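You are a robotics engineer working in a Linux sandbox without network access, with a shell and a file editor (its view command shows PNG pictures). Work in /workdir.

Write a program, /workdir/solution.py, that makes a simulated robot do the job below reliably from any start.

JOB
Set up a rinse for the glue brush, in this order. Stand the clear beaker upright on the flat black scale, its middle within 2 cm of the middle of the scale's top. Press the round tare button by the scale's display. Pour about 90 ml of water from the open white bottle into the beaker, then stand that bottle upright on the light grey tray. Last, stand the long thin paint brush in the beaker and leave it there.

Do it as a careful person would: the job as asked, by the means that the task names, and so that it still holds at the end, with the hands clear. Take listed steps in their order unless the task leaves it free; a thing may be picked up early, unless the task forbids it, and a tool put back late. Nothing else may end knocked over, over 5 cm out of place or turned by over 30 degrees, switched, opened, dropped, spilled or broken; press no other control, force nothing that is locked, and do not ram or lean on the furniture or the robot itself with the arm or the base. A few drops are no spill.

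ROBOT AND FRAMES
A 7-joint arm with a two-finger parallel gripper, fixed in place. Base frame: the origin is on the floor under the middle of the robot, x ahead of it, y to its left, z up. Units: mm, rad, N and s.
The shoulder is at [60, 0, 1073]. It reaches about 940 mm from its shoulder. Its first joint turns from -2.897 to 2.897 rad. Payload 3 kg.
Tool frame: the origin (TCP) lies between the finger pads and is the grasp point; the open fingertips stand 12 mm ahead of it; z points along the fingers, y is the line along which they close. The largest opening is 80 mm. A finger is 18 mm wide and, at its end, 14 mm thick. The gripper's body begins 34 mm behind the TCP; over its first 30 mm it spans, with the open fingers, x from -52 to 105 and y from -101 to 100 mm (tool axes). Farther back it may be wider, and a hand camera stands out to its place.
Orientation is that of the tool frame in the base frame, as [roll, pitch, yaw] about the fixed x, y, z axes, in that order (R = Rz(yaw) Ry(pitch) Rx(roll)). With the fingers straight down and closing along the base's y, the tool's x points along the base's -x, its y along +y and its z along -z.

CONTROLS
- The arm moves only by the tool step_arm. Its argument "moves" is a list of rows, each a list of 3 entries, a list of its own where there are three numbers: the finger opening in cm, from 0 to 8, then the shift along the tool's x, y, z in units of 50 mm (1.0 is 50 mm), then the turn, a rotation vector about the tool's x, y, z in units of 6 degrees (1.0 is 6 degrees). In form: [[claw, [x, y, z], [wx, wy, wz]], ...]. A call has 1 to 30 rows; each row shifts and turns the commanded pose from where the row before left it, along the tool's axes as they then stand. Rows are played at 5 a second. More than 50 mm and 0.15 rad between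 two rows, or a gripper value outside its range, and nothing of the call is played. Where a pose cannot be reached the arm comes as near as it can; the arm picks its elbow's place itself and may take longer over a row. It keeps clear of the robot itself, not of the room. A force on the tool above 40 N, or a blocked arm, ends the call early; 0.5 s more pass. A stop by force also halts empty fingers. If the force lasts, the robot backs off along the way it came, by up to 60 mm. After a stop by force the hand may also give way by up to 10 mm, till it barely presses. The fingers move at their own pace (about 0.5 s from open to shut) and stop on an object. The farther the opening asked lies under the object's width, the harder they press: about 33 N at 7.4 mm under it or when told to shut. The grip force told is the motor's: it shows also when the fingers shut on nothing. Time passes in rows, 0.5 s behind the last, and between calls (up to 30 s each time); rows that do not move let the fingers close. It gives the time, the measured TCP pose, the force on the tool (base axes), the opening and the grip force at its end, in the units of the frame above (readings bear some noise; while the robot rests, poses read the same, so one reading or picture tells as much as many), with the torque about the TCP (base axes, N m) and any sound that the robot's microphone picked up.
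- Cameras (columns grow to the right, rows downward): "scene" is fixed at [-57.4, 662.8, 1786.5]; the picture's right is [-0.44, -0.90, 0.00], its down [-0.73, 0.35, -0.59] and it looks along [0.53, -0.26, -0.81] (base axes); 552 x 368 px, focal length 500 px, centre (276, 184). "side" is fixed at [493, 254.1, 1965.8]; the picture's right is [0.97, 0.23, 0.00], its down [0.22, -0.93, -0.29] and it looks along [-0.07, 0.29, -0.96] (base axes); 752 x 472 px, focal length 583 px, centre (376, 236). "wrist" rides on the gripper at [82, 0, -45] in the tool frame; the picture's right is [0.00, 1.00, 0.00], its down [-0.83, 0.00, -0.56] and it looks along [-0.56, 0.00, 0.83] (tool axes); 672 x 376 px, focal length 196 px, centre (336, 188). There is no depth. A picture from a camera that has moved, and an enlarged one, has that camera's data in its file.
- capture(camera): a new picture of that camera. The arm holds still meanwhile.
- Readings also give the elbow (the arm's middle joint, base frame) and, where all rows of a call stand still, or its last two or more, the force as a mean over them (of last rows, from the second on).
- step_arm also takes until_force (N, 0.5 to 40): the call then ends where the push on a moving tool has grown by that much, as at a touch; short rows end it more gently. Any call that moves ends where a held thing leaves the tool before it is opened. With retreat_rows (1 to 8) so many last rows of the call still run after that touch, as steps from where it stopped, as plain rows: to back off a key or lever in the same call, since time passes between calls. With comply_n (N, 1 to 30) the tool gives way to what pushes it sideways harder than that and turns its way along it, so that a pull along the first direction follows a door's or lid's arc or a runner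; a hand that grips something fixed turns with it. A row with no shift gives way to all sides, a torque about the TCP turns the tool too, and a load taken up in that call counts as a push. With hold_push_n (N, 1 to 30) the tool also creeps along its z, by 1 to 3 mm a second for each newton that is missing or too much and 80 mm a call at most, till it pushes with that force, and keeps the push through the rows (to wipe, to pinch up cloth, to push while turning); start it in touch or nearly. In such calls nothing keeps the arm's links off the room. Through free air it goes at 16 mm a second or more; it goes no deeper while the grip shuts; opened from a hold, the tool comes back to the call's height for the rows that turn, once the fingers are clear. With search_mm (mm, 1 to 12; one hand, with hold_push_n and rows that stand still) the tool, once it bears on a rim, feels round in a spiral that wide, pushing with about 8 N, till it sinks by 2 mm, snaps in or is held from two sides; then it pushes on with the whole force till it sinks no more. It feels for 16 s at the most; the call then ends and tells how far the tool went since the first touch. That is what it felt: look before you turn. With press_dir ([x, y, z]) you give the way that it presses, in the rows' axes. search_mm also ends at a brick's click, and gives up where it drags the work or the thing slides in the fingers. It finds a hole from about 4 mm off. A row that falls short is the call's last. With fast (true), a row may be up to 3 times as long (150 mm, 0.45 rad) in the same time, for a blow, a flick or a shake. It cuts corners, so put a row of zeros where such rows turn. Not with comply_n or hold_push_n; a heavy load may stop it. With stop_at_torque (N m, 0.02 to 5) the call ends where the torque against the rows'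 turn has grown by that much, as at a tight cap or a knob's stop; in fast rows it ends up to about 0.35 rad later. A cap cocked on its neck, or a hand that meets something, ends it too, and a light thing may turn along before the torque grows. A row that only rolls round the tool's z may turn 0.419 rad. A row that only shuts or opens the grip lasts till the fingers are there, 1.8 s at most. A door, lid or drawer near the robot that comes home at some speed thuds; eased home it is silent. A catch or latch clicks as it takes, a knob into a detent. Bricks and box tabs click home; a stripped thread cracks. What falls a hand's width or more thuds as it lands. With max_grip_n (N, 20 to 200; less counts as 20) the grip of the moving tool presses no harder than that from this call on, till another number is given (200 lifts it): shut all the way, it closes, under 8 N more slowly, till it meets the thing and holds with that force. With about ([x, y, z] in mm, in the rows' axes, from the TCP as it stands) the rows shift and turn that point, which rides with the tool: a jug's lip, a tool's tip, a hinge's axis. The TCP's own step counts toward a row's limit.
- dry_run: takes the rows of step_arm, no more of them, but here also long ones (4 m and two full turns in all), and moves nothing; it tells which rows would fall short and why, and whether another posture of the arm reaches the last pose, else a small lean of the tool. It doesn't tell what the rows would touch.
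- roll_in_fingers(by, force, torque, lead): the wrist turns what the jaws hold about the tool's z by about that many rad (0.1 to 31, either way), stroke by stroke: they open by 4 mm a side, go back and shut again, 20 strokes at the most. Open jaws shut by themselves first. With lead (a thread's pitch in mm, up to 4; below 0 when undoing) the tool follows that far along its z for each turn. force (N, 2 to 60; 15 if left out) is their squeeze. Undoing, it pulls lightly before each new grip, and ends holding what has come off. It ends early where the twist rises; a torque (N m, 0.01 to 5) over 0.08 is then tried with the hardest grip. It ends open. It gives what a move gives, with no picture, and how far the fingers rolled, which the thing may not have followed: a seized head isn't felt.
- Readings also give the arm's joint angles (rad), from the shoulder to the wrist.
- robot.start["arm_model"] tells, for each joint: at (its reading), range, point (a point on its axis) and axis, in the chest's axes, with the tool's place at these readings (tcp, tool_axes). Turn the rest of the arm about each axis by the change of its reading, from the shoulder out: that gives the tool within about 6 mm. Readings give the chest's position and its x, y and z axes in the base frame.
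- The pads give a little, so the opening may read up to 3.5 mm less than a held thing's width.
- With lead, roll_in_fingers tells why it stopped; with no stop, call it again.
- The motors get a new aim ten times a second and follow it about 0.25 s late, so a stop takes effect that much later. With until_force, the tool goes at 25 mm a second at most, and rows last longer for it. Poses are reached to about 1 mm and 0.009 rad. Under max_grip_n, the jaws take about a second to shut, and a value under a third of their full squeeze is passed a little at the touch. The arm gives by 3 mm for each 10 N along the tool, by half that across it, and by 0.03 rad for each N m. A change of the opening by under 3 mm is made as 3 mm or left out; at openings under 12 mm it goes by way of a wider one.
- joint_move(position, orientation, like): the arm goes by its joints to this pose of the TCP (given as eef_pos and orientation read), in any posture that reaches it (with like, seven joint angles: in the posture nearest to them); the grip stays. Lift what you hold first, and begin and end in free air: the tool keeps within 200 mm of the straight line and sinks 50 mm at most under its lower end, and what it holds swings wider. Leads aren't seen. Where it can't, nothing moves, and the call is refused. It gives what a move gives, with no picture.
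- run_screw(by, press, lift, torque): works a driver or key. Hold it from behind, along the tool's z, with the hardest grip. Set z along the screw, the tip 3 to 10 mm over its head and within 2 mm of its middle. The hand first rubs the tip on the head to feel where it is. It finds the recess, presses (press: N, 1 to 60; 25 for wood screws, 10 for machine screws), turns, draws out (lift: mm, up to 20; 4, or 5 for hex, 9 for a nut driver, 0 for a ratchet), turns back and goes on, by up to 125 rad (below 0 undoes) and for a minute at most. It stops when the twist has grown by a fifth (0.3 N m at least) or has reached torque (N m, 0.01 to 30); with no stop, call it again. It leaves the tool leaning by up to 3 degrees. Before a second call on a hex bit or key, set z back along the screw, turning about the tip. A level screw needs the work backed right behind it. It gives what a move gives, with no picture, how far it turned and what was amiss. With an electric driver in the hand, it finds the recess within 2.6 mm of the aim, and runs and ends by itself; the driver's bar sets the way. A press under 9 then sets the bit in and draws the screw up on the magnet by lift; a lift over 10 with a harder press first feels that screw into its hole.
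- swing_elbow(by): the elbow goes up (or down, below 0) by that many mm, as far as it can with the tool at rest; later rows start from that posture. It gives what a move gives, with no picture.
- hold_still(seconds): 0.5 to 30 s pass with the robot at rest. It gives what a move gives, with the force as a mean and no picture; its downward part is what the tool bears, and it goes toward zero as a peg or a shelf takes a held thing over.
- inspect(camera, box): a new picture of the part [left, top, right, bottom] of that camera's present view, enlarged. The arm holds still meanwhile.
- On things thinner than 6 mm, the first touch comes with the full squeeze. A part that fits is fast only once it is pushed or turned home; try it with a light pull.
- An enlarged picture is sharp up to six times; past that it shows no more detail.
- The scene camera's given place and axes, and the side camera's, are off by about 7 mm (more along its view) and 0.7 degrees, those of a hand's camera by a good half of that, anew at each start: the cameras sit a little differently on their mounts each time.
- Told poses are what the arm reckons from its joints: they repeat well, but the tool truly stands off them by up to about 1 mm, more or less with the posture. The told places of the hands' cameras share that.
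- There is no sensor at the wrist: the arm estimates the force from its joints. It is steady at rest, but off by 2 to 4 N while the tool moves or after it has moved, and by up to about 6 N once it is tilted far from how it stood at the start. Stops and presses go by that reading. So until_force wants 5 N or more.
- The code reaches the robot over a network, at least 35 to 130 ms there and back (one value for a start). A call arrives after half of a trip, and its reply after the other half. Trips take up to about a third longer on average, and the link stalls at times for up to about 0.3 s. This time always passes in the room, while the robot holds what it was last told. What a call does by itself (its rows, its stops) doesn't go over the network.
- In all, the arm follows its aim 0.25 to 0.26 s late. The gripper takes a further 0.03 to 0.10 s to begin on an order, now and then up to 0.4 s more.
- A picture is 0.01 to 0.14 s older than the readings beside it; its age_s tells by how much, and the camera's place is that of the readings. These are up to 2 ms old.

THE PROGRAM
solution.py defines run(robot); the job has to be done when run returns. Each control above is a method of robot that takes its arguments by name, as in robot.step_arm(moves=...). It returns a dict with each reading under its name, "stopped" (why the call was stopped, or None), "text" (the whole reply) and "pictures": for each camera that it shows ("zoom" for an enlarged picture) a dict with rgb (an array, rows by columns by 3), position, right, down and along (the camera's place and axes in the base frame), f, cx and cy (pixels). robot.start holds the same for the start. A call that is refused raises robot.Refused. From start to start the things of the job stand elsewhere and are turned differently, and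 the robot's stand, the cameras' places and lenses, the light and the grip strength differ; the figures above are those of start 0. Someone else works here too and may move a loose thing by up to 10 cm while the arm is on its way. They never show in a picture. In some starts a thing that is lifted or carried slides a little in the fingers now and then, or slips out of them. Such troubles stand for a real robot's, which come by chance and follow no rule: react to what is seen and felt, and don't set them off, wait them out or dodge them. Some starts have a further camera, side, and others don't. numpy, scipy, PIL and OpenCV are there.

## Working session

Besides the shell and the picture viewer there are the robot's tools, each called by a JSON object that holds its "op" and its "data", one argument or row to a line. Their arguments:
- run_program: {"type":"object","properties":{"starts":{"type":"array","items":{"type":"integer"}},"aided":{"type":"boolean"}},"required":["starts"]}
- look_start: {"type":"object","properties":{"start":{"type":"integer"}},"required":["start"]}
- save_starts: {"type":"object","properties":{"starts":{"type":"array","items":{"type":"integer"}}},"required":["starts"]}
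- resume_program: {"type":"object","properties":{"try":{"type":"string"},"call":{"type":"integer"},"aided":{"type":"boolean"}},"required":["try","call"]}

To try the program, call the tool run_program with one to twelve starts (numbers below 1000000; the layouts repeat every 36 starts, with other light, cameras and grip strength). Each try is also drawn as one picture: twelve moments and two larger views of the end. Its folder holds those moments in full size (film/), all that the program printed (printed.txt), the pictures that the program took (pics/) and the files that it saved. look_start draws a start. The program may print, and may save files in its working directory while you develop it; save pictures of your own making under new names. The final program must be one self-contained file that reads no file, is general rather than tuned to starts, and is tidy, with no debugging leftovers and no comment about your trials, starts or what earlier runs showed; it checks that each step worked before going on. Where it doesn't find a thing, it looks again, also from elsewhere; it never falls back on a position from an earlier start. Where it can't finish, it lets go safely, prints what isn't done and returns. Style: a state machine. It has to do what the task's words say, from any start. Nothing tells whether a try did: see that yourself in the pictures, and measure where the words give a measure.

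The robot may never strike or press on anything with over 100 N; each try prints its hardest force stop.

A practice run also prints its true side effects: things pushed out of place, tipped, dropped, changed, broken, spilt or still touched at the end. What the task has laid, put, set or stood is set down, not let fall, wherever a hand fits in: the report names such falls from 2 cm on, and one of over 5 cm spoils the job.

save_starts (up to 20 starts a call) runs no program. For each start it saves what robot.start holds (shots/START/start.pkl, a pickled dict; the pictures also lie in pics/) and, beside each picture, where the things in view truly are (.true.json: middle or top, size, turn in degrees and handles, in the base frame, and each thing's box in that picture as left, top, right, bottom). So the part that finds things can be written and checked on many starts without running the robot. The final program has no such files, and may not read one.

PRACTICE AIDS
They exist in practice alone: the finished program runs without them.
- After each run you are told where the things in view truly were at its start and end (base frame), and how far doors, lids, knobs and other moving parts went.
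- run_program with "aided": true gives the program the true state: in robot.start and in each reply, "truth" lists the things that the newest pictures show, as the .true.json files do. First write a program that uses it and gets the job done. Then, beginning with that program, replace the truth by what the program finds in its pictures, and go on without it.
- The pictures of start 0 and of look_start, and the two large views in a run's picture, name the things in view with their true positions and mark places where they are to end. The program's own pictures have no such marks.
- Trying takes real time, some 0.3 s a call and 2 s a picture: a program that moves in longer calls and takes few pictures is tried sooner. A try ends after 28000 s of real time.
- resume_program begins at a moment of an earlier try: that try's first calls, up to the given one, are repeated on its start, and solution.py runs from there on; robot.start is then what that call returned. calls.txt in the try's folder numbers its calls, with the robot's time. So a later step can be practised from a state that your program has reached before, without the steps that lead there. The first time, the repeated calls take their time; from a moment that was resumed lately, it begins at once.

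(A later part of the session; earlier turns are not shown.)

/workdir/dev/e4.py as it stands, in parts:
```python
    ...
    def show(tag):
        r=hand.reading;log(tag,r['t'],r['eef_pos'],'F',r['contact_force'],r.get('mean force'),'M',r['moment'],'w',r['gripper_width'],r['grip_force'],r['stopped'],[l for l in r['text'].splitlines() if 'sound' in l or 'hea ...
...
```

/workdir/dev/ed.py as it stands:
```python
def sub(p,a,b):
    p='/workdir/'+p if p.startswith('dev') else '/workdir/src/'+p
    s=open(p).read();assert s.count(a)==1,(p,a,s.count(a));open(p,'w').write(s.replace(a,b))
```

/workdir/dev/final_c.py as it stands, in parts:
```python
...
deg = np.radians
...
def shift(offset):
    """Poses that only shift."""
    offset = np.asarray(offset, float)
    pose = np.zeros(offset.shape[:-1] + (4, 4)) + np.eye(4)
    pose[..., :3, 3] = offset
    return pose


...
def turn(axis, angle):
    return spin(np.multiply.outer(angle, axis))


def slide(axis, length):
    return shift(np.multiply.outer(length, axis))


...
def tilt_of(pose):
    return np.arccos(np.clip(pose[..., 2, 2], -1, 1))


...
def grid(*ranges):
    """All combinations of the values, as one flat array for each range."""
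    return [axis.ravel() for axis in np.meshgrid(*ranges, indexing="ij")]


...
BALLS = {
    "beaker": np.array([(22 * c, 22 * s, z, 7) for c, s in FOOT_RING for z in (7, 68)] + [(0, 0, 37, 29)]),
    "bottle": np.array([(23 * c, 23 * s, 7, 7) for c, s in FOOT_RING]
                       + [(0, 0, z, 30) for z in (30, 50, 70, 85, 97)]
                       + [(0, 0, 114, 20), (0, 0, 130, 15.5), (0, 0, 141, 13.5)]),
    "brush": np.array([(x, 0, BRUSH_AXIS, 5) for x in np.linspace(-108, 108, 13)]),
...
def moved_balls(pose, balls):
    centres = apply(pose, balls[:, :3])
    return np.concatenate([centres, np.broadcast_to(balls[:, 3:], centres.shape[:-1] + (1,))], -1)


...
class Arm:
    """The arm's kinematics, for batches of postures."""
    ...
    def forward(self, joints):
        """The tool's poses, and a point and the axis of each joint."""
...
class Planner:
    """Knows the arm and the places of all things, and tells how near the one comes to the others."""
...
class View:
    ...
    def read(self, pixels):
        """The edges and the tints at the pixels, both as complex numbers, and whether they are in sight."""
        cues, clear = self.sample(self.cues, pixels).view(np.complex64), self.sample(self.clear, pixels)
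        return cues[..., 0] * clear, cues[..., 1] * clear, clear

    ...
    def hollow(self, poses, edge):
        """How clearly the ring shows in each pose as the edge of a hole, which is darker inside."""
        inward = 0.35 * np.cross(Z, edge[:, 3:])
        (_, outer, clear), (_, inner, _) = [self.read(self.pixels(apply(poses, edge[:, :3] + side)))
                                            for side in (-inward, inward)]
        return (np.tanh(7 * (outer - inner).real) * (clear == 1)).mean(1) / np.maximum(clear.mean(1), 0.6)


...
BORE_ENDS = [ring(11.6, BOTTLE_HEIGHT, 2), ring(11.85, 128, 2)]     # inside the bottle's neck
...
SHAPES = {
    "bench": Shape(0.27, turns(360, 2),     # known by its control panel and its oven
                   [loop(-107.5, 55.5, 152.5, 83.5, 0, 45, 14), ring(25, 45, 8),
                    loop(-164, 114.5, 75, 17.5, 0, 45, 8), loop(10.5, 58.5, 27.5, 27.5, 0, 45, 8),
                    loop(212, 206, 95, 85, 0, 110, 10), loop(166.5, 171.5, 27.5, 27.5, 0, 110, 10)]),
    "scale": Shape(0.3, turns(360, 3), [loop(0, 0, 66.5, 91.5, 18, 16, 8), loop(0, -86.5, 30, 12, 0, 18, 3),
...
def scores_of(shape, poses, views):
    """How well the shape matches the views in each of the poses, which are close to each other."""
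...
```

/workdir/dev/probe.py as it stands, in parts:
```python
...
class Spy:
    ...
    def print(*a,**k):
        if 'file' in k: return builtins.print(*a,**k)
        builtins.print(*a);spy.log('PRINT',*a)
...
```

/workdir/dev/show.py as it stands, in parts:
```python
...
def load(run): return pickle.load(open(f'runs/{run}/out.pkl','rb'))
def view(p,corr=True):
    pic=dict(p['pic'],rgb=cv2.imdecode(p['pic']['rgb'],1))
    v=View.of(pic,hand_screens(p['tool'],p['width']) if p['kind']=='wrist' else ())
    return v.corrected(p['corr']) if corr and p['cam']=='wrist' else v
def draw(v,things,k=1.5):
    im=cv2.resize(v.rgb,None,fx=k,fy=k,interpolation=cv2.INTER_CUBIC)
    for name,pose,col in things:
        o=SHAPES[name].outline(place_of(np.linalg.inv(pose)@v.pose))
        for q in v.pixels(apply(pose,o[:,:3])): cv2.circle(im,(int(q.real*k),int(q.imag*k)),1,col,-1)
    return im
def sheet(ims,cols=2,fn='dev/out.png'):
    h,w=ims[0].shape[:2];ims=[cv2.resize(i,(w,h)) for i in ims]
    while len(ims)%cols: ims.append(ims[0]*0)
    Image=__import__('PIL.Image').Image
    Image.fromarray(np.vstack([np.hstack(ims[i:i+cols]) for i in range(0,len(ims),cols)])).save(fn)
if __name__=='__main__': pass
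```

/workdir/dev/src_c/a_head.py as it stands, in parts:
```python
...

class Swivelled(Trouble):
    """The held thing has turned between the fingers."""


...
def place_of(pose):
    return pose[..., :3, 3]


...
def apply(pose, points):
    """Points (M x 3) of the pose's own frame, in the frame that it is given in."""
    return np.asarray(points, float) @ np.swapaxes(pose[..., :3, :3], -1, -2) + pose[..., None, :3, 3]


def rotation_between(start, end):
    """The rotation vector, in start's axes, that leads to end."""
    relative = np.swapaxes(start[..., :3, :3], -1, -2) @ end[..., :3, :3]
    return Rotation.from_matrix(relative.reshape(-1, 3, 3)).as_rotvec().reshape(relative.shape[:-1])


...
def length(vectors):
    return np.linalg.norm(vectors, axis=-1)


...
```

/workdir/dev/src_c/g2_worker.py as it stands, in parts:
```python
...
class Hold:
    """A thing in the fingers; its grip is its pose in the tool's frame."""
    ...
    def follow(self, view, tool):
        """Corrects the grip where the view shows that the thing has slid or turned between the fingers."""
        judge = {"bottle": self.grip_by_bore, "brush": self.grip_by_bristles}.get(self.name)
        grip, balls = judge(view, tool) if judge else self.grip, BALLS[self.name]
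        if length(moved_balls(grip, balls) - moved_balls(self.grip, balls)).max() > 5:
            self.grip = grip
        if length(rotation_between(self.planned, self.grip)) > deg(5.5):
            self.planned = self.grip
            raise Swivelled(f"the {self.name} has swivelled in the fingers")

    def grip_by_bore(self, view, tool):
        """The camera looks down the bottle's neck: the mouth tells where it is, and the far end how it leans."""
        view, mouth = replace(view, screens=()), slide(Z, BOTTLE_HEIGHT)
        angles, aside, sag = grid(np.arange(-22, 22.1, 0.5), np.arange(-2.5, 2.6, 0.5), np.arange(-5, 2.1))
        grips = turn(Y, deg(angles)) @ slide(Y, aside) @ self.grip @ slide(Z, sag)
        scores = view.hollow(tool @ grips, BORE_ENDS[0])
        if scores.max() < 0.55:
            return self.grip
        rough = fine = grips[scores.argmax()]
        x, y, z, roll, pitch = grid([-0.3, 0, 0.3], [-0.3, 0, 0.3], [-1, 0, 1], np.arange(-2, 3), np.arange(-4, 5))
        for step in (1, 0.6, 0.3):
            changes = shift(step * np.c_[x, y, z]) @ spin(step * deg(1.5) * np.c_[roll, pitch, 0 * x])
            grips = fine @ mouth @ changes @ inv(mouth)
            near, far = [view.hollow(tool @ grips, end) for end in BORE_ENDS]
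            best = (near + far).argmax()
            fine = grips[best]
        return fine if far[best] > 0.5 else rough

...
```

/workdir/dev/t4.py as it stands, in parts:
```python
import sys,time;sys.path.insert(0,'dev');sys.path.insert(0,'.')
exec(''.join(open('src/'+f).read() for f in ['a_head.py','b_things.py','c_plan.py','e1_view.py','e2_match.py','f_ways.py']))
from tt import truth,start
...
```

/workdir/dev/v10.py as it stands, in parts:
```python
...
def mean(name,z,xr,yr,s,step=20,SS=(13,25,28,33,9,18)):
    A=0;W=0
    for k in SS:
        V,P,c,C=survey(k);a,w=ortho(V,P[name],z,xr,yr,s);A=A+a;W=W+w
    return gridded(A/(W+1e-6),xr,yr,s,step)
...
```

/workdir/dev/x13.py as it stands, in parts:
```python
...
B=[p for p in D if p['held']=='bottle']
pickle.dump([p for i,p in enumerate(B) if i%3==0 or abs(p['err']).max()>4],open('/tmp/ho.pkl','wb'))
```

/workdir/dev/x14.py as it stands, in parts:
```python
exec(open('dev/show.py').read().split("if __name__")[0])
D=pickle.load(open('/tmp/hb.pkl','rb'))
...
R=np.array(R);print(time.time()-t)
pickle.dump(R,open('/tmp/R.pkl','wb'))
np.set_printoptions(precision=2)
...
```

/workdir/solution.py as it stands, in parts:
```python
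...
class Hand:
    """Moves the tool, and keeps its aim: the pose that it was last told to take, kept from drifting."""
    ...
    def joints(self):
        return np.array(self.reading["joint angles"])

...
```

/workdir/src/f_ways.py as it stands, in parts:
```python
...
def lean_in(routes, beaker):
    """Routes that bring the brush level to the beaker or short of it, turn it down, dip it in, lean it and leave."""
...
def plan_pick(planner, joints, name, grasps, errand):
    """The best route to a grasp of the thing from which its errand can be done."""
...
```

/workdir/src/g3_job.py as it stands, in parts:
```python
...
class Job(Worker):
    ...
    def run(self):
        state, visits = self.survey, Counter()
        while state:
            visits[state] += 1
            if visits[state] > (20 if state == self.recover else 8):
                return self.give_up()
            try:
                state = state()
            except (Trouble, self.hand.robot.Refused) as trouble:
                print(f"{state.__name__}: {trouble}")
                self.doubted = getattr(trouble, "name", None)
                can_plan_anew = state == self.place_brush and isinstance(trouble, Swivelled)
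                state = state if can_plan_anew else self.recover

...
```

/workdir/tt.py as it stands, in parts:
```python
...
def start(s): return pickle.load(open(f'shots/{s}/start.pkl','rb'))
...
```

```bash
cd /workdir; cat > dev/x15.py <<'E'
exec(open('dev/show.py').read().split("if __name__")[0])
D=pickle.load(open('/tmp/ho.pkl','rb'))
R=[];t=time.time()
angles,aside,sags=grid(np.arange(-22, 22.1, 0.5), np.arange(-2.5, 2.6, 0.5), np.arange(-36, 2.1))
keep=(sags>=-5)|((angles%1==0)&(abs(angles)<=12)&(abs(aside)%1==0))
angles,aside,sags=angles[keep],aside[keep],sags[keep];print(len(sags))
for p in D:
    v=replace(view(p),screens=())
    grips=turn(Y,deg(angles))@slide(Y,aside)@p['grip']@slide(Z,sags)
    near=v.hollow(p['tool']@grips,BORE_ENDS[0])
    a=np.where(sags>=-5,near,-9).argmax();b=np.where(sags<-5,near,-9).argmax()
    far=v.hollow(p['tool']@grips[[a,b]],BORE_ENDS[1])
    R.append((p['err'][2],near[a],far[0],sags[a],near[b],far[1],sags[b],angles[b]))
R=np.array(R);print(time.time()-t,len(D))
pickle.dump(R,open('/tmp/R.pkl','wb'))
np.set_printoptions(precision=2)
ok=abs(R[:,0])<5
for k,n in ((1,'near'),(2,'far'),(4,'wide near'),(5,'wide far')): print(n,np.percentile(R[ok,k],[0,1,3,10,50,90,97,100]))
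for p,r in zip(D,R):
    if abs(r[0])>9 or r[1]<0.6: print(p['run'],p['n'],p['state'],r)
E
timeout 570 python dev/x15.py | head -90
```

```text
11707
97.20598220825195 842
near [0.65 0.75 0.78 0.86 0.97 0.99 0.99 1.  ]
far [-0.95 -0.64 -0.48 -0.26  0.37  0.8   0.86  0.94]
wide near [0.25 0.3  0.33 0.38 0.57 0.8  0.86 0.92]
wide far [-0.39 -0.32 -0.29 -0.23 -0.08  0.08  0.18  0.3 ]
021_start25 215 pour [  5.8    0.4   -0.04  -1.     0.42  -0.1  -35.     7.  ]
021_start25 223 pour [  6.03   0.42  -0.03  -2.     0.43  -0.09 -35.     7.  ]
021_start25 231 pour [  6.28   0.42   0.1   -1.     0.42  -0.11 -33.     5.  ]
021_start25 239 pour [  6.     0.37  -0.17  -5.     0.42  -0.14 -32.     5.  ]
021_start25 247 pour [  6.22   0.4    0.2   -1.     0.5   -0.15 -31.     4.  ]
021_start25 255 pour [  6.06   0.43  -0.09  -5.     0.48  -0.12 -31.     4.  ]
021_start25 263 pour [  5.66   0.4   -0.09   0.     0.41  -0.11 -35.     7.  ]
021_start25 271 pour [  6.35   0.41  -0.09   0.     0.43  -0.11 -35.     6.  ]
021_start25 279 pour [  6.1    0.39  -0.12  -3.     0.4   -0.2  -13.    -1.  ]
021_start25 287 pour [  6.76   0.44  -0.07  -3.     0.45  -0.32 -32.     1.  ]
021_start25 295 pour [  6.38   0.4   -0.21  -3.     0.54  -0.28 -33.     2.  ]
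021_start25 303 pour [  5.8    0.36  -0.04  -3.     0.5   -0.27 -32.     1.  ]
021_start25 311 pour [  6.3    0.36  -0.07  -4.     0.46  -0.22 -34.     2.  ]
021_start25 319 pour [  6.04   0.39  -0.1    1.     0.51  -0.3  -32.     1.  ]
021_start25 327 pour [  6.22   0.39  -0.04  -5.     0.54  -0.26 -33.    -1.  ]
021_start25 335 recover [10.95  0.49 -0.1   0.    0.83 -0.13 -8.   10.  ]
021_start25 337 recover [11.05  0.52 -0.18 -5.    0.87 -0.14 -8.   10.  ]
021_start25 339 recover [10.75  0.48 -0.12 -5.    0.94 -0.15 -8.   10.  ]
022_start15 186 place_bottle [-6.31  0.51  0.5  -5.    0.88  0.45 -7.    0.  ]
022_start15 188 place_bottle [-5.8   0.55  0.47 -5.    0.97  0.43 -7.    0.  ]
022_start15 202 place_bottle [-5.91  0.52  0.42 -5.    0.96  0.42 -7.    0.  ]
022_start19 78 pour [-37.41   0.32   0.    -4.     0.95   0.54 -31.    -2.  ]
022_start24 70 pour [-41.63   0.37   0.04  -3.     0.36   0.11 -11.    11.  ]
025_start53 74 pour [-38.3    0.31   0.02  -5.     0.92   0.62 -36.    -3.  ]
040_start21 82 pour [-25.4    0.31   0.13   0.     0.85   0.53 -26.     1.  ]
040_start21 84 pour [-25.4    0.36   0.    -3.     0.98   0.54 -25.     2.  ]
040_start21 86 pour [-25.49   0.37   0.1    2.     0.99   0.56 -25.     2.  ]
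040_start21 88 pour [-25.1    0.37  -0.02   1.     0.94   0.54 -25.     3.  ]
040_start21 90 pour [-25.09   0.3    0.01   2.     0.93   0.47 -25.     2.  ]
040_start21 92 pour [-24.8    0.31   0.07  -3.     0.88   0.36 -25.     2.  ]
040_start21 94 pour [-25.51   0.31   0.05  -3.     0.89   0.41 -25.     2.  ]
040_start21 96 pour [-26.7    0.3    0.05  -3.     0.84   0.39 -27.     2.  ]
040_start21 98 pour [-26.53   0.29  -0.     2.     0.64   0.12 -33.    12.  ]
040_start21 100 pour [-27.34   0.3   -0.06   2.     0.4    0.06 -32.    12.  ]
040_start21 102 recover [-26.4    0.41  -0.07   2.     0.36   0.05 -30.    12.  ]
040_start21 104 recover [-27.28   0.39   0.     2.     0.36   0.02 -31.    12.  ]
040_start21 106 recover [-26.97   0.41   0.01   1.     0.36   0.07 -31.    12.  ]
040_start407205 73 pour [-25.29   0.35  -0.05   1.     0.97   0.58 -24.     1.  ]
040_start407205 75 pour [-24.51   0.33   0.05   1.     0.97   0.57 -24.     1.  ]
040_start407205 77 pour [-25.01   0.38  -0.05  -2.     0.96   0.73 -25.     1.  ]
040_start407205 79 pour [-24.5    0.34   0.1   -4.     0.98   0.69 -24.     0.  ]
040_start407205 81 pour [-24.69   0.42  -0.03  -2.     0.98   0.78 -24.     1.  ]
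040_start407205 83 pour [-24.9    0.4   -0.08   2.     0.95   0.66 -24.     0.  ]
040_start407205 85 recover [-24.9    0.37  -0.04   1.     0.95   0.77 -25.    -1.  ]
040_start407205 87 recover [-24.6    0.35  -0.14  -1.     0.91   0.73 -24.     0.  ]
040_start407205 89 recover [-25.1    0.38  -0.01   1.     0.9    0.71 -24.     0.  ]
040_start407205 91 recover [-24.6    0.37  -0.08  -1.     0.86   0.72 -25.    -1.  ]
```

```bash
cd /workdir; cat > dev/x16.py <<'E'
exec(open('dev/show.py').read().split("if __name__")[0])
D=[p for p in pickle.load(open('/tmp/ho.pkl','rb')) if (p['run']=='021_start25' and p['n'] in(215,255,335)) or (p['run']=='040_start21' and p['n'] in (98,100,104))]
ims=[]
angles,aside,sags=grid(np.arange(-30, 30.1, 1), np.arange(-2, 2.1, 1), np.arange(-40, 2.1))
for p in D:
    v=replace(view(p),screens=())
    grips=turn(Y,deg(angles))@slide(Y,aside)@p['grip']@slide(Z,sags)
    near=v.hollow(p['tool']@grips,BORE_ENDS[0]);b=near.argmax()
    print(p['run'],p['n'],p['err'],p['T']['bottle']['tilt'],np.degrees(tilt_of(p['tool']@p['grip'])).round(),near[b].round(2),angles[b],aside[b],sags[b],p['width'])
    ims.append(draw(v,[('bottle',p['tool']@p['grip'],(255,0,0)),('bottle',p['tool']@grips[b],(0,255,0))],1))
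sheet(ims,3)
E
timeout 570 python dev/x16.py
```

```text
021_start25 215 [-0.2 -0.6  5.8] 86 89.0 0.42 7.0 0.0 -35.0 59.4
021_start25 255 [-0.4 -1.1  6.1] 88 91.0 0.48 4.0 1.0 -31.0 59.4
021_start25 335 [ 0.6  0.3 10.9] 7 0.0 0.83 10.0 1.0 -8.0 59.0
040_start21 98 [  5.9  -0.7 -26.5] 14 0.0 0.92 20.0 0.0 -26.0 57.3
040_start21 100 [  6.6  -0.6 -27.3] 17 0.0 0.75 24.0 -1.0 -27.0 57.3
040_start21 104 [  6.9   0.2 -27.3] 17 0.0 0.74 24.0 -2.0 -27.0 57.3
```

View /workdir/dev/out.png

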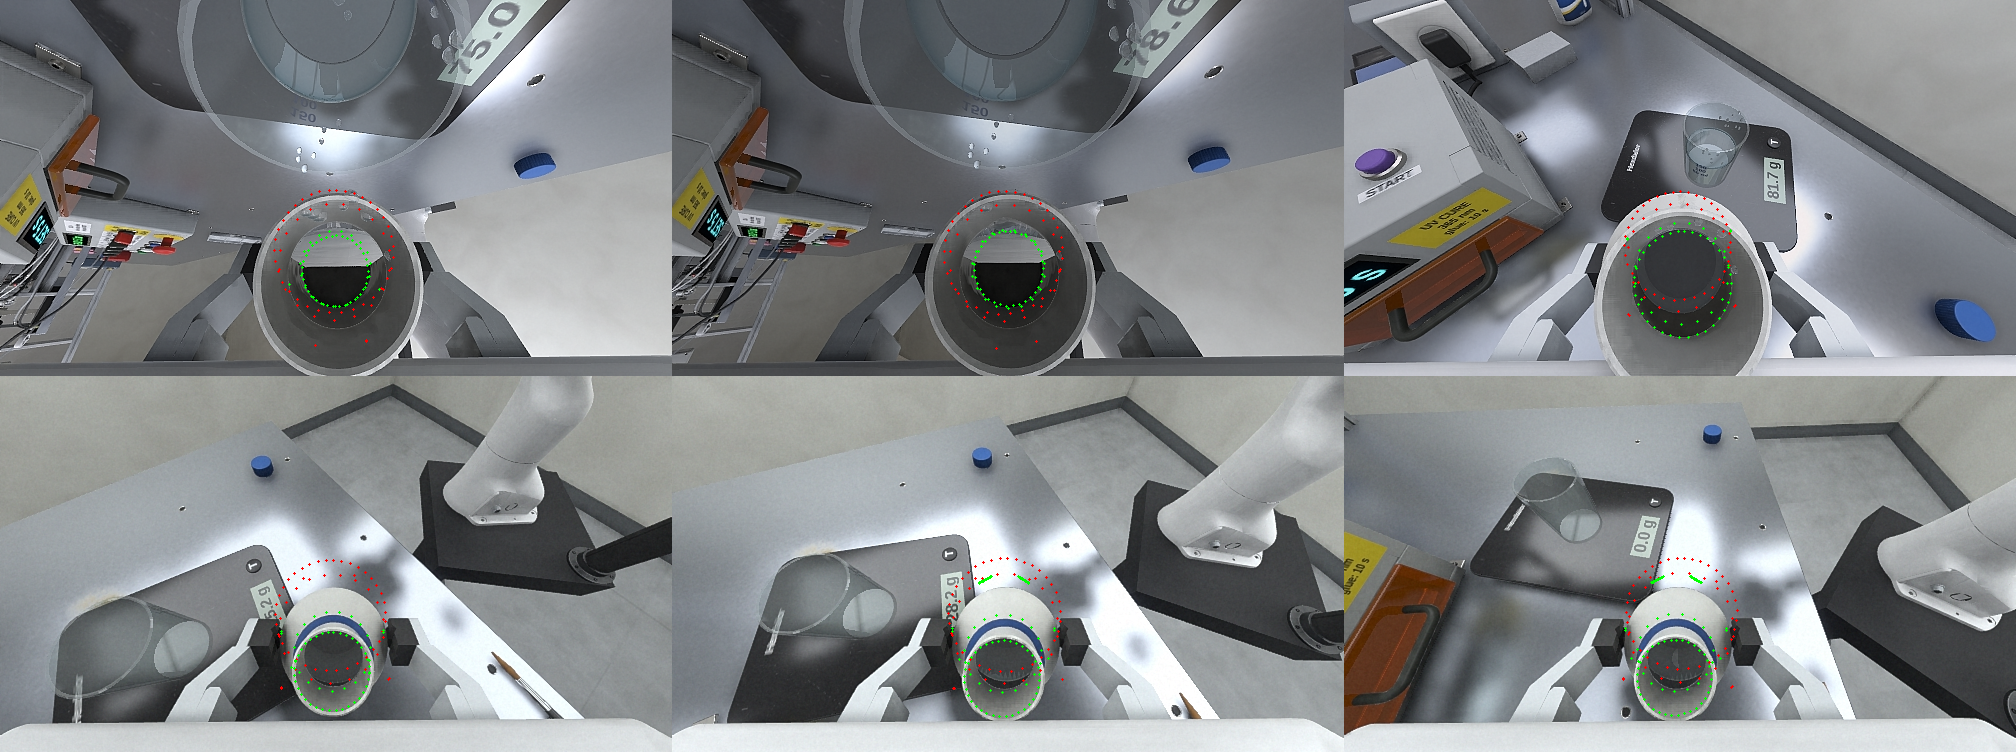

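```bash
cd /workdir; cat dev/ed.py; cat > dev/tmp.py <<'E'
exec(open('dev/ed.py').read())
sub('a_head.py','''class Swivelled(Trouble):
    """The held thing has turned between the fingers."""''','''class Slid(Trouble):
    """The held thing has slid or turned between the fingers."""''')
sub('g3_job.py','isinstance(trouble, Swivelled)','isinstance(trouble, Slid)')
sub('g2_worker.py','''        judge = {"bottle": self.grip_by_bore, "brush": self.grip_by_bristles}.get(self.name)
        grip, balls = judge(view, tool) if judge else self.grip, BALLS[self.name]
        if length(moved_balls(grip, balls) - moved_balls(self.grip, balls)).max() > 5:
            self.grip = grip
        if length(rotation_between(self.planned, self.grip)) > deg(5.5):
            self.planned = self.grip
            raise Swivelled(f"the {self.name} has swivelled in the fingers")
''','''        judges = {"beaker": self.grip_by_outline, "bottle": self.grip_by_bore, "brush": self.grip_by_bristles}
        grip, balls = judges[self.name](view, tool), BALLS[self.name]
        if length(moved_balls(grip, balls) - moved_balls(self.grip, balls)).max() > 5:
            self.grip = grip
        change = inv(self.planned) @ self.grip
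        if length(place_of(change)) > 12 or length(rotation_between(self.planned, self.grip)) > deg(5.5):
            self.planned = self.grip
            raise Slid(f"the {self.name} has slid or turned in the fingers")

    def grip_by_outline(self, view, tool):
        """The beaker is faint, so only a clearly better match counts."""
        angles, sag = grid(np.arange(-9, 10, 3), np.arange(-32, 3))
        grips = turn(Y, deg(angles)) @ self.grip @ slide(Z, sag)
        scores = scores_of(SHAPES["beaker"], tool @ grips, [view]) - 0.003 * abs(angles)
        is_clear = scores.max() > max(0.17, scores[sag >= -4].max() + 0.07)
        return grips[scores.argmax()] if is_clear else self.grip
''')
sub('g2_worker.py','''        angles, aside, sag = grid(np.arange(-22, 22.1, 0.5), np.arange(-2.5, 2.6, 0.5), np.arange(-5, 2.1))
        grips = turn(Y, deg(angles)) @ slide(Y, aside) @ self.grip @ slide(Z, sag)
        scores = view.hollow(tool @ grips, BORE_ENDS[0])
        if scores.max() < 0.55:
            return self.grip
        rough = fine = grips[scores.argmax()]
''','''        for step, sags in ((0.5, np.arange(-5, 3)), (1, np.arange(-40, 15))):
            angles, aside, sag = grid(np.arange(-22, 22.1, step), np.arange(-2.5, 2.6, step), sags)
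            grips = turn(Y, deg(angles)) @ slide(Y, aside) @ self.grip @ slide(Z, sag)
            scores = view.hollow(tool @ grips, BORE_ENDS[0])
            best = (scores + np.minimum(sag + 5, 0) / 150).argmax()     # the far end can pass for a mouth that has sunk
            if scores[best] > 0.6:
                break
        else:
            return self.grip
        rough = fine = grips[best]
''')
E
python dev/tmp.py; cat > dev/x17.py <<'E'
exec(open('dev/show.py').read().split("if __name__")[0])
name=sys.argv[1];cen={'beaker':37.5,'bottle':74}[name]
D=pickle.load(open('/tmp/hb.pkl' if name=='beaker' else '/tmp/ho.pkl','rb'))
np.set_printoptions(precision=1)
for fake in map(float,sys.argv[2:]):
    t=time.time();E=[];S=D if fake==0 else [p for p in D[::3 if name=='beaker' else 8] if abs(p['err']).max()<3]
    for p in S:
        h=Hold(name,p['grip']@slide(Z,fake),58);g0=h.grip;slid=False
        try: h.follow(view(p),p['tool'])
        except Slid: slid=True
        e=apply(inv(p['tool']@h.grip),[p['T'][name]['centre']])[0]-[0,0,cen];E.append((abs(e).max(),slid,h.grip is not g0))
        if fake==0 and (h.grip is not g0 or abs(e).max()>5): print(' ',p['run'],p['n'],p['state'],p['err'],'->',e,slid,np.degrees(rotation_between(g0,h.grip)))
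    E=np.array(E);print(name,fake,len(E),'err',np.percentile(E[:,0],[50,90,97,100]),'slid',E[:,1].mean().round(2),'changed',E[:,2].mean().round(2),f'{(time.time()-t)/len(E):.2f}s',flush=True)
E
(timeout 570 python dev/x17.py beaker 0 8 15 25 > /tmp/a.txt &  timeout 570 python dev/x17.py bottle 0 8 25 -8 > /tmp/b.txt; wait); cat /tmp/a.txt; cut -c1-130 /tmp/b.txt | awk 'NR%2==1 || /^bottle/'
```

```text
def sub(p,a,b):
    p='/workdir/'+p if p.startswith('dev') else '/workdir/src/'+p
    s=open(p).read();assert s.count(a)==1,(p,a,s.count(a));open(p,'w').write(s.replace(a,b))
  022_start26 30 place_beaker [ 0.9  0.8 -7.5] -> [-0.4  0.8 -1.6] False [-0. -3.  0.]
  022_start26 32 place_beaker [ 0.7  0.8 -7.8] -> [0.7 0.8 0.2] False [0. 0. 0.]
  022_start26 34 place_beaker [ 0.8  0.8 -8.3] -> [ 0.8  0.8 -0.3] False [0. 0. 0.]
  022_start26 36 place_beaker [ 0.9  0.8 -8.3] -> [ 0.9  0.8 -0.3] False [0. 0. 0.]
  022_start26 38 place_beaker [ 0.7  0.  -8. ] -> [-0.6  0.  -1. ] False [-0. -3.  0.]
  022_start26 40 place_beaker [ 0.6  0.6 -8.5] -> [-0.8  0.6 -1.5] False [-0. -3.  0.]
  022_start26 42 place_beaker [ 0.3  0.3 -8.2] -> [-1.   0.3 -1.2] False [-0. -3.  0.]
beaker 0.0 442 err [0.8 1.6 2.3 3.7] slid 0.0 changed 0.02 0.08s
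beaker 8.0 144 err [7.6 8.3 8.5 8.7] slid 0.02 changed 0.32 0.08s
beaker 15.0 144 err [ 2.2 15.1 15.3 15.7] slid 0.6 changed 0.62 0.08s
beaker 25.0 144 err [ 2.2 25.1 25.3 25.7] slid 0.67 changed 0.67 0.08s
  021_start13 127 pour [ 2.5 -0.2 -5.3] -> [ 2.5 -0.2 -5.3] False [0. 0. 0.]
  021_start13 139 pour [ 2.3  0.4 -5. ] -> [ 2.3  0.4 -5. ] False [0. 0. 0.]
  021_start13 151 pour [ 2.5  0.6 -5.5] -> [ 2.5  0.6 -5.5] False [0. 0. 0.]
  021_start13 159 pour [ 2.3 -0.1 -6. ] -> [ 2.3 -0.1 -6. ] False [0. 0. 0.]
  021_start25 215 pour [-0.2 -0.6  5.8] -> [-1.1 -0.1 -0.4] False [ 0. -5. -0.]
  021_start25 231 pour [-0.8 -0.3  6.3] -> [-1.6  0.2 -0.8] False [ 0. -5. -0.]
  021_start25 247 pour [-0.2 -0.8  6.2] -> [-1.1 -0.3 -1. ] False [ 0. -5. -0.]
  021_start25 263 pour [ 0.  -0.3  5.7] -> [-0.9  0.2 -1.5] False [ 0. -5. -0.]
  021_start25 279 pour [ 0.6 -0.6  6.1] -> [-0.5 -0.1 -0.2] True [ 0. -6. -0.]
  021_start25 295 pour [ 0.3 -0.1  6.4] -> [-0.9  0.4 -0.9] True [ 0. -7. -0.]
  021_start25 311 pour [ 0.5 -0.6  6.3] -> [ 0.5 -0.6  6.3] False [0. 0. 0.]
  021_start25 327 pour [ 1.5 -0.4  6.2] -> [ 0.3  1.1 -0.2] True [ 0. -7. -0.]
  021_start25 337 recover [ 0.3 -0.6 11. ] -> [ 1.1  0.2 -0.5] True [ 0. -7. -0.]
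  022_start15 184 place_bottle [ 5.2 -0.2 -6. ] -> [2.8 0.1 0.5] False [-0.  -1.9  0. ]
  022_start15 188 place_bottle [ 4.4 -0.5 -5.8] -> [ 1.6 -0.3  0.8] False [-0.  -2.4  0. ]
  022_start15 192 place_bottle [ 4.6  0.1 -6.3] -> [ 1.6 -0.  -0.1] False [-0.  -2.4 -0. ]
  022_start15 196 place_bottle [ 4.2  0.3 -5.9] -> [1.4 0.2 0.3] False [-0.  -2.4  0. ]
  022_start15 200 place_bottle [ 4.4 -0.9 -5.4] -> [ 0.9 -0.9  0.2] False [-0.  -2.5 -0. ]
  022_start19 78 pour [ -4.7 -10.5 -37.4] -> [-3.8 -7.4 -6.5] True [-1.9  1.4  0. ]
  022_start24 116 pour [-1.7 -0.7 -2.6] -> [-0.9  0.1 -1.3] False [0. 5. 0.]
  022_start24 129 pour [-1.1  0.  -1.9] -> [ 1.4 -0.4 -0.6] True [ 0.9  6.  -0. ]
  022_start24 153 pour [-2.  -0.9 -1.8] -> [-1.  -0.4 -0.9] False [0.  4.5 0. ]
  022_start24 177 pour [-1.  -0.4 -2. ] -> [-0.   0.1 -1. ] False [0.  4.5 0. ]
  022_start24 196 place_bottle [-1.7 -0.6 -2.5] -> [ 0.4 -0.2 -0.5] True [-0.   5.9  0. ]
  025_start53 74 pour [  2.8  -0.  -38.3] -> [ 1.3 -0.1 -0.8] True [-0. -0. -0.]
  031_start10 260 pour [-0.2 -0.   1.4] -> [-0.7 -0.5 -0.7] False [ 0. -3.  0.]
  040_start21 82 pour [ -0.9   0.8 -25.4] -> [-0.   0.7 -0.5] True [ 0.4 -0.   0. ]
  040_start21 86 pour [ -1.    0.5 -25.5] -> [-0.3  1.5 -0.6] True [-0.  -0.5  0. ]
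  040_start21 90 pour [ -0.3   0.  -25.1] -> [ 0.5  0.6 -0.5] True [-0.  -0.5  0. ]
  040_start21 94 pour [ -0.7  -0.1 -25.5] -> [ 0.2  0.5 -0.6] True [-0.  -0.5  0. ]
  040_start21 98 pour [  5.9  -0.7 -26.5] -> [2.5 0.1 0.1] True [ -0.5 -12.7  -0. ]
  040_start21 102 recover [  5.8  -0.4 -26.4] -> [  5.8  -0.4 -26.4] False [0. 0. 0.]
  040_start21 106 recover [  7.1  -0.6 -27. ] -> [-2.3 -1.1 -4.4] True [  0. -14.   0.]
  040_start407205 75 pour [ -0.3   0.8 -24.5] -> [ 0.1  1.3 -0.3] True [ 0.5 -0.4  0. ]
  040_start407205 79 pour [ -0.2   0.4 -24.5] -> [-0.1  1.1 -0.5] True [0. 0. 0.]
  040_start407205 83 pour [ -0.9  -0.  -24.9] -> [-0.3  1.  -0.9] True [ 0.4  0.6 -0. ]
  040_start407205 87 recover [ -1.    0.3 -24.6] -> [ 0.1  1.6 -0.3] True [ 0.  1. -0.]
  040_start407205 91 recover [ -0.5   0.2 -24.6] -> [ 0.4  1.1 -0.6] True [ 0.4  1.  -0. ]
bottle 0.0 842 err [ 0.9  1.9  2.8 27.3] slid 0.04 changed 0.08 0.21s
bottle 8.0 98 err [ 1.3  3.1  8.2 19.1] slid 0.03 changed 0.95 0.29s
bottle 25.0 98 err [ 1.2  2.  24.7 25.3] slid 0.96 changed 0.96 0.34s
bottle -8.0 98 err [ 1.2  2.1 18.8 19.3] slid 0.02 changed 0.98 0.32s
```

```bash
cd /workdir; cat > dev/tmp.py <<'E'
exec(open('dev/ed.py').read())
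sub('g2_worker.py','''        angles, sag = grid(np.arange(-9, 10, 3), np.arange(-32, 3))
        grips = turn(Y, deg(angles)) @ self.grip @ slide(Z, sag)
        scores = scores_of(SHAPES["beaker"], tool @ grips, [view]) - 0.003 * abs(angles)
        is_clear = scores.max() > max(0.17, scores[sag >= -4].max() + 0.07)
''','''        x, y, sag = grid(np.arange(-4.5, 5, 1.5), [-1, 0, 1], np.arange(-32, 3))
        grips = self.grip @ shift(np.c_[x, y, sag])
        scores = scores_of(SHAPES["beaker"], tool @ grips, [view.half])
        is_clear = scores.max() > max(0.17, scores[sag >= -4].max() + 0.07)
''')
sub('g2_worker.py','''        for step, sags in ((0.5, np.arange(-5, 3)), (1, np.arange(-40, 15))):''','''        for step, sags, bias in ((0.5, np.arange(-5, 3), 0), (0.7, np.arange(-40, 15), 0.015)):''')
sub('g2_worker.py','''            best = (scores + np.minimum(sag + 5, 0) / 150).argmax()     # the far end can pass for a mouth that has sunk
            if scores[best] > 0.6:
                break
        else:
            return self.grip
        rough = fine = grips[best]
''','''            if scores.max() > 0.6:
                break
        else:
            return self.grip
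        rough = fine = grips[(scores + bias * sag + (scores > 0.6)).argmax()]   # of two rings the nearer is the mouth
''')
E
python dev/tmp.py; (timeout 570 python dev/x17.py beaker 0 8 15 25 > /tmp/a.txt &  timeout 570 python dev/x17.py bottle 8 25 -8 15 > /tmp/b.txt; wait); cat /tmp/a.txt; cut -c1-130 /tmp/b.txt
```

```text
  022_start26 30 place_beaker [ 0.9  0.8 -7.5] -> [-2.1 -0.2 -1.5] False [0. 0. 0.]
  022_start26 32 place_beaker [ 0.7  0.8 -7.8] -> [-3.8 -0.2 -1.8] False [0. 0. 0.]
  022_start26 34 place_beaker [ 0.8  0.8 -8.3] -> [-0.7 -0.2 -1.3] False [0. 0. 0.]
  022_start26 36 place_beaker [ 0.9  0.8 -8.3] -> [-2.1 -0.2 -1.3] False [0. 0. 0.]
  022_start26 38 place_beaker [ 0.7  0.  -8. ] -> [-2.3 -1.  -2. ] False [0. 0. 0.]
  022_start26 40 place_beaker [ 0.6  0.6 -8.5] -> [-3.9 -0.4 -2.5] False [0. 0. 0.]
  022_start26 42 place_beaker [ 0.3  0.3 -8.2] -> [-4.2  0.3 -2.2] False [0. 0. 0.]
beaker 0.0 442 err [0.8 1.6 2.4 4.2] slid 0.0 changed 0.02 0.04s
beaker 8.0 144 err [3.  8.2 8.5 8.7] slid 0.0 changed 0.56 0.04s
beaker 15.0 144 err [ 2.1 14.4 15.3 15.7] slid 0.88 changed 0.89 0.04s
beaker 25.0 144 err [ 2.1  4.9 25.2 25.7] slid 0.92 changed 0.92 0.04s
bottle 8.0 98 err [1.2 2.7 3.7 8.8] slid 0.02 changed 0.98 0.32s
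bottle 25.0 98 err [1.1 2.1 2.4 3. ] slid 1.0 changed 1.0 0.30s
bottle -8.0 98 err [1.1 2.1 2.4 3. ] slid 0.01 changed 1.0 0.28s
bottle 15.0 98 err [1.1 2.1 2.4 3. ] slid 1.0 changed 1.0 0.28s
```

```bash
cd /workdir; grep -v "  watch\|  grams\|  find" runs/040_start407205/log.txt | cut -c1-200 | head -50; echo; grep -v "  watch\|  grams\|  find" runs/040_start31/log.txt | cut -c1-200 | head -40
```

```text
[0 0s] STATE survey cpu 0
[18 27s]   errs beaker [0.3 0.7] scale [1.1 1. ] -0.3 bottle [0.1 0.7] tray [ 0.1 -0. ] 0.1 brush [ 0.3 -0.8] -1.3 corr [-1.6  3.4  2.5]
[18 27s] STATE take_beaker cpu 27
[28 64s] STATE place_beaker cpu 31
[43 79s] STOP step_arm stopped in row 17: the force on the tool changed by as much as was asked; the commanded pose now lies on the r [723.1, 403.1, 973.2] [1.7, -0.1, 2.8] 57.8
[46 82s] STATE tare cpu 33
[58 100s] STOP step_arm stopped in row 12: the force on the tool changed by as much as was asked; the commanded pose now lies on the r [686.9, 307.9, 931.8] [1.0, 0.4, 4.6] 0.0
[58 100s] heard: click
[60 102s] STATE take_bottle cpu 34
[71 122s] STATE pour cpu 40
[82 132s] TRUTH MOVED beaker [724.0, 403.0, 956.0] -161.0 -> [745.0, 421.0, 956.0] -152.0 tilt 0
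[82 132s] TRUTH MOVED scale [723.0, 403.0, 909.0] -53.0 -> [744.0, 422.0, 909.0] -41.0 tilt 0
[83 132s] PRINT pour: the beaker isn't where it was
[83 132s] STATE recover cpu 42
[92 141s] STOP step_arm stopped in row 10: the force on the tool changed by as much as was asked; the commanded pose now lies on the r [689.5, 196.5, 1010.5] [-0.4, -1.1, 1.3] 57.5
[104 158s]   locate  scale 0.09/0.67 True
[104 158s]   locate  bottle 0.55 True
[104 158s]   locate  beaker 0.04/0.47 True
[113 170s]   locate  bottle 0.51 True
[113 170s]   errs beaker [1.6 0.5] scale [1.3 1. ] -0.3 bottle [-0.  2.] tray [ 0.1 -0. ] 0.1 brush [ 0.3 -0.8] -1.3 corr [-1.6  3.4  2.5]
[113 170s] STATE take_bottle cpu 45
[123 209s] STATE pour cpu 71
[123 209s] PRINT pour: no clear way was found
[123 209s] STATE recover cpu 72
[128 218s] STOP step_arm stopped in row 28: the force on the tool changed by as much as was asked; the commanded pose now lies on the r [689.1, 195.4, 985.4] [0.1, -0.4, 0.8] 59.1
[140 235s]   locate  bottle 0.50 True
[140 235s]   errs beaker [1.6 0.5] scale [1.3 1. ] -0.3 bottle [-1.1  3. ] tray [ 0.1 -0. ] 0.1 brush [ 0.3 -0.8] -1.3 corr [-1.6  3.4  2.5]
[140 235s] STATE take_bottle cpu 73
[150 274s] STATE pour cpu 100
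[150 274s] PRINT pour: no clear way was found
[150 274s] STATE recover cpu 100
[155 284s] STOP step_arm stopped in row 26: the force on the tool changed by as much as was asked; the commanded pose now lies on the r [689.1, 195.4, 984.8] [1.7, -0.3, 3.4] 58.3
[167 300s]   locate  bottle 0.51 True
[167 300s]   errs beaker [1.6 0.5] scale [1.3 1. ] -0.3 bottle [-1.2  2.2] tray [ 0.1 -0. ] 0.1 brush [ 0.3 -0.8] -1.3 corr [-1.6  3.4  2.5]
[167 300s] STATE take_bottle cpu 102
[177 339s] STATE pour cpu 129
[177 339s] PRINT pour: no clear way was found
[177 339s] STATE recover cpu 129
[182 349s] STOP step_arm stopped in row 27: the force on the tool changed by as much as was asked; the commanded pose now lies on the r [690.0, 195.6, 985.0] [1.9, 0.3, 3.5] 58.1
[194 366s]   locate  bottle 0.51 True
[194 366s]   errs beaker [1.6 0.5] scale [1.3 1. ] -0.3 bottle [-2.   4.3] tray [ 0.1 -0. ] 0.1 brush [ 0.3 -0.8] -1.3 corr [-1.6  3.4  2.5]
[194 366s] STATE take_bottle cpu 132
[204 401s] STATE pour cpu 155
[204 401s] PRINT pour: no clear way was found
[204 401s] STATE recover cpu 155
[206 404s]   FOLLOWED bottle [-4.5 -2.4  0.9] [-0.9  0.4 -0. ] err [ 1.4 -0.2  1. ] tilt 1.0/0
[211 412s] STOP step_arm stopped in row 27: the force on the tool changed by as much as was asked; the commanded pose now lies on the r [686.8, 197.9, 984.8] [1.0, -0.6, 2.1] 59.4
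[223 429s]   locate  bottle 0.52 True
[223 429s]   errs beaker [1.6 0.5] scale [1.3 1. ] -0.3 bottle [2.2 1.8] tray [ 0.1 -0. ] 0.1 brush [ 0.3 -0.8] -1.3 corr [-1.6  3.4  2.5]
[223 429s] STATE take_bottle cpu 157

[0 0s] STATE survey cpu 0
[18 27s]   errs beaker [ 0.5 -0.1] scale [ 1.5 -0.6] -0.6 bottle [ 0.5 -0.1] tray [-0.3 -0.1] 0.1 brush [ 1.5 -0.6] 1.0 corr [ 2.5 -4.8 -1.1]
[18 27s] STATE take_beaker cpu 24
[28 60s] STATE place_beaker cpu 28
[47 77s] STOP step_arm stopped in row 18: the force on the tool changed by as much as was asked; the commanded pose now lies on the r [641.6, 370.7, 973.0] [-0.5, 0.5, -2.1] 58.0
[50 80s] STATE tare cpu 31
[61 97s] STOP step_arm stopped in row 11: the force on the tool changed by as much as was asked; the commanded pose now lies on the r [583.8, 285.5, 932.0] [-0.9, -0.7, 0.3] 0.0
[61 97s] heard: click
[63 98s] STATE take_bottle cpu 32
[74 116s] STATE pour cpu 36
[160 171s] PRINT poured 91.5 g
[160 171s] STATE place_bottle cpu 41
[173 186s] STOP step_arm stopped in row 24: the force on the tool changed by as much as was asked; the commanded pose now lies on the r [311.7, 481.2, 991.2] [-1.1, -2.0, -1.5] 58.6
[186 200s]   locate  tray 0.36 True
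[186 200s]   locate  bottle 0.55 True
[186 200s]   locate  brush 0.30 True
[186 200s] STATE take_brush cpu 43
[188 206s] PRINT take_brush: the arm finds no way there
[188 206s] STATE recover cpu 47
[197 218s]   locate  scale 0.71 True
[197 218s]   locate  beaker 0.45 True
[197 218s]   errs beaker [ 0.5 -0.6] scale [ 1.5 -0.6] -0.6 bottle [ 0.7 -0.1] tray [-0.3 -0.1] 0.1 brush [ 1.5 -0.6] 1.0 corr [ 2.5 -4.8 -1.1]
[197 218s] STATE take_brush cpu 47
[199 225s] PRINT take_brush: the arm finds no way there
[199 225s] STATE recover cpu 50
[208 237s]   locate  scale 0.71 True
[208 237s]   locate  beaker 0.45 True
[208 237s]   errs beaker [ 0.5 -0.6] scale [ 1.5 -0.6] -0.6 bottle [ 0.7 -0.1] tray [-0.3 -0.1] 0.1 brush [ 1.5 -0.6] 1.0 corr [ 2.5 -4.8 -1.1]
[208 237s] STATE take_brush cpu 51
[210 245s] PRINT take_brush: the arm finds no way there
[210 245s] STATE recover cpu 54
[219 258s]   locate  scale 0.71 True
[219 258s]   locate  beaker 0.46 True
[219 258s]   errs beaker [ 0.5 -0.6] scale [ 1.5 -0.6] -0.6 bottle [ 0.7 -0.1] tray [-0.3 -0.1] 0.1 brush [ 1.5 -0.6] 1.0 corr [ 2.5 -4.8 -1.1]
[219 258s] STATE take_brush cpu 54
[221 264s] PRINT take_brush: the arm finds no way there
[221 264s] STATE recover cpu 58
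[230 277s]   locate  scale 0.71 True
[230 277s]   locate  beaker 0.45 True
[230 277s]   errs beaker [ 0.5 -0.6] scale [ 1.5 -0.6] -0.6 bottle [ 0.7 -0.1] tray [-0.3 -0.1] 0.1 brush [ 1.5 -0.6] 1.0 corr [ 2.5 -4.8 -1.1]
```

```bash
cd /workdir; cat > dev/x18.py <<'E'
exec(open('dev/t4.py').read().split("if __name__")[0])
np.set_printoptions(precision=2)
C=pickle.load(open('runs/040_start31/calls.pkl','rb'))
for c in C:
    if 184<=c['n']<=200 and c['name']=='joint_move': print(c['n'],c['eef_pos'],c['orientation'],c['joint angles'])
P=pickle.load(open('runs/040_start31/out.pkl','rb'));pl0=[p for p in P if p['n']<=197][-1]['places']
st=start(31);pl=Planner(Arm(st),dict(pl0));q=np.array([c for c in C if c['n']<=197 and c['joint angles']][-1]['joint angles'])
r=plan_pick(pl,q,'brush',brush_grasps,lambda r:lean_in(r,pl0['beaker']))
print(q,r.first[0],r.poses[0,0],pl.arm.low,pl.arm.high,pl.arm.forward(r.first)[1][0],sep='\n')
E
python dev/x18.py; grep -n "refus\|Refus" runs/040_start31/calls.txt | head -5 | cut -c1-600; sed -n 185,192p runs/040_start31/calls.txt | cut -c1-400
```

```text
184 [315.4, 479.8, 1210.1] [3.14, -0.259, 2.998] [-0.679, -0.098, 1.613, 1.691, 0.325, 1.573, 1.051]
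187 [247.5, 463.6, 1183.0] [-2.97, -0.094, 2.515] [-0.349, -0.452, 1.239, 1.847, 0.497, 1.646, 1.426]
188 [209.8, 447.0, 1207.4] [-3.03, -0.045, 2.302] [-0.176, -0.625, 1.044, 1.925, 0.579, 1.674, 1.609]
189 [549.5, 311.8, 1209.7] [3.139, -0.265, -1.351] [-0.103, 0.194, 0.848, 1.527, -0.372, 1.623, -1.038]
192 [549.2, 311.7, 1210.3] [-3.14, -0.089, -2.578] [-0.213, 0.183, 0.871, 1.534, -0.133, 1.578, 0.096]
195 [549.6, 312.0, 1209.9] [3.138, -0.26, 2.491] [-0.25, 0.178, 0.815, 1.548, 0.117, 1.56, 1.208]
198 [339.1, 399.7, 1274.9] [-3.106, -0.168, 2.343] [-0.133, -0.328, 0.836, 1.759, 0.407, 1.655, 1.491]
199 [241.8, 420.7, 1271.7] [-3.115, -0.12, 2.243] [-0.124, -0.606, 0.867, 1.871, 0.574, 1.703, 1.613]
200 [549.4, 311.6, 1210.0] [3.139, -0.258, -1.353] [-0.072, 0.182, 0.806, 1.532, -0.354, 1.614, -1.047]
[-0.25  0.18  0.81  1.55  0.12  1.56  1.21]
[-0.08 -0.9   0.9   2.1   0.75  1.67  1.72]
[[  -0.51    0.86   -0.04  168.62]
 [   0.85    0.52    0.07  427.19]
 [   0.09    0.     -1.   1210.  ]
 [   0.      0.      0.      1.  ]]
[-2.86 -1.73 -2.86  0.1  -2.86 -0.58 -3.65]
[2.86 1.73 2.86 3.04 2.86 3.12 2.08]
[[  60.      0.   1072.9 ]
 [  60.      0.   1072.9 ]
 [-186.54   18.6  1269.67]
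 [-149.99   80.96 1309.63]
 [ 109.83  355.9  1415.17]
 [ 109.83  355.9  1415.17]
 [ 173.05  419.68 1309.62]]
185 199.9 s step_arm
186 199.9 s capture
187 205.1 s joint_move
188 206.2 s joint_move
189 210.7 s joint_move
190 211.6 s step_arm
191 211.7 s capture
192 214.1 s joint_move
```

```bash
cd /workdir; cat src/[a-g]*.py > solution.py; cat >> solution.py <<'E'

def run(robot):
    np.set_printoptions(precision=2,suppress=True,linewidth=200)
    h=Hand(robot);arm=Arm(robot.start)
    goal=np.array([[-0.51,0.86,-0.04,168.62],[0.85,0.52,0.07,427.19],[0.09,0,-1,1210.],[0,0,0,1]])
    goal[:3,:3]=Rotation.from_matrix(goal[:3,:3]).as_matrix()
    o=Rotation.from_matrix(goal[:3,:3]).as_euler('xyz').tolist()
    print(h.pose,h.joints,robot.start['pictures']['scene']['position'] if 'pictures' in robot.start and 'scene' in robot.start['pictures'] else '')
    rel=inv(h.pose)@goal
    print(robot.dry_run(moves=[[8,(place_of(rel)/50).tolist(),(rotation_between(h.pose,goal)/deg(6)).tolist()]])['text'])
    for like in ([-0.08,-0.9,0.9,2.1,0.75,1.67,1.72],h.joints.tolist(),None):
        try:
            r=robot.joint_move(position=place_of(goal).tolist(),orientation=o,**({'like':like} if like else {}));print('ok',like,r['joint angles'],r['elbow']);break
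        except robot.Refused as e: print('refused',like,e)
    robot.capture(camera='scene')
E
```

```text
(no output)
```

{"op": "resume_program", "data": {
  "try": "040_start31",
  "call": 188
}}

```text
start 31: the program ran to its end; ended at 205 s after 5 calls; force stops 0; side effects: none; picture: runs/041_start31/film.png
truly, at the start (base frame, mm): beaker middle [390.0, 583.0, 938.0], turned 60.0 degrees; bench scale middle [640.0, 371.0, 909.0], turned -66.0 degrees; bench scale tare button middle [583.0, 286.0, 919.0], slid to -0.0 (shut 0.0, open 2.0); rinse water bottle middle [390.0, 262.0, 974.0], turned -139.0 degrees; parts tray middle [316.0, 480.0, 905.0], turned -15.0 degrees; small paint brush middle [155.0, 448.0, 905.0], turned 120.0 degrees; lid middle [516.0, 163.0, 908.0], turned -45.0 degrees
truly, at the end (base frame, mm): beaker middle [641.0, 371.0, 956.0], turned 20.0 degrees; bench scale middle [640.0, 371.0, 909.0], turned -66.0 degrees; bench scale tare button middle [583.0, 286.0, 919.0], slid to -0.0 (shut 0.0, open 2.0); rinse water bottle middle [315.0, 480.0, 981.0], turned -90.0 degrees; parts tray middle [316.0, 480.0, 905.0], turned -15.0 degrees; small paint brush middle [155.0, 448.0, 905.0], turned 120.0 degrees; red emergency stop button middle [285.0, 702.0, 965.0], slid to 0.0 (shut 0.0, open 6.0); blue reset button middle [232.0, 762.0, 950.0], slid to -0.0 (shut 0.0, open 3.0); main switch middle [334.0, 737.0, 954.0], turned to 90.0 degrees (shut 0.0, open 90.0)
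truly, parts that move: bench scale tare button slides from 0 (shut) to 2 (open) mm: -0 at the start, -0 to 1.5 on the way, -0 at the end; purple start button slides from 0 (shut) to 3 (open) mm: -0 at the start, -0 to -0 on the way, -0 at the end; cure time dial turns from 0 (shut) to 110 (open) degrees: 0 at the start, 0 to 0 on the way, 0 at the end; curing drawer slides from 0 (shut) to 115 (open) mm: 0 at the start, 0 to 0 on the way, 0 at the end; red emergency stop button slides from 0 (shut) to 6 (open) mm: 0 at the start, 0 to 0 on the way, 0 at the end; main switch turns from 0 (shut) to 90 (open) degrees: 90 at the start, 90 to 90 on the way, 90 at the end; conveyor switch turns from 0 (shut) to 70 (open) degrees: 0 at the start, 0 to 0 on the way, 0 at the end; blue reset button slides from 0 (shut) to 3 (open) mm: -0 at the start, -0 to -0 on the way, -0 at the end
[[  -0.67    0.74   -0.11  210.  ]
 [   0.74    0.67   -0.03  447.1 ]
 [   0.05   -0.1    -0.99 1206.7 ]
 [   0.      0.      0.      1.  ]] [-0.17 -0.63  1.04  1.93  0.58  1.67  1.61] 
every row is in reach
refused [-0.08, -0.9, 0.9, 2.1, 0.75, 1.67, 1.72] it found no way there; nothing moved
refused [-0.175, -0.63, 1.042, 1.93, 0.585, 1.667, 1.607] it found no way there; nothing moved
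ok None [0.487, -0.541, 0.632, 2.142, 0.387, 1.417, 2.032] [-55.9, -7.1, 1378.2]
```

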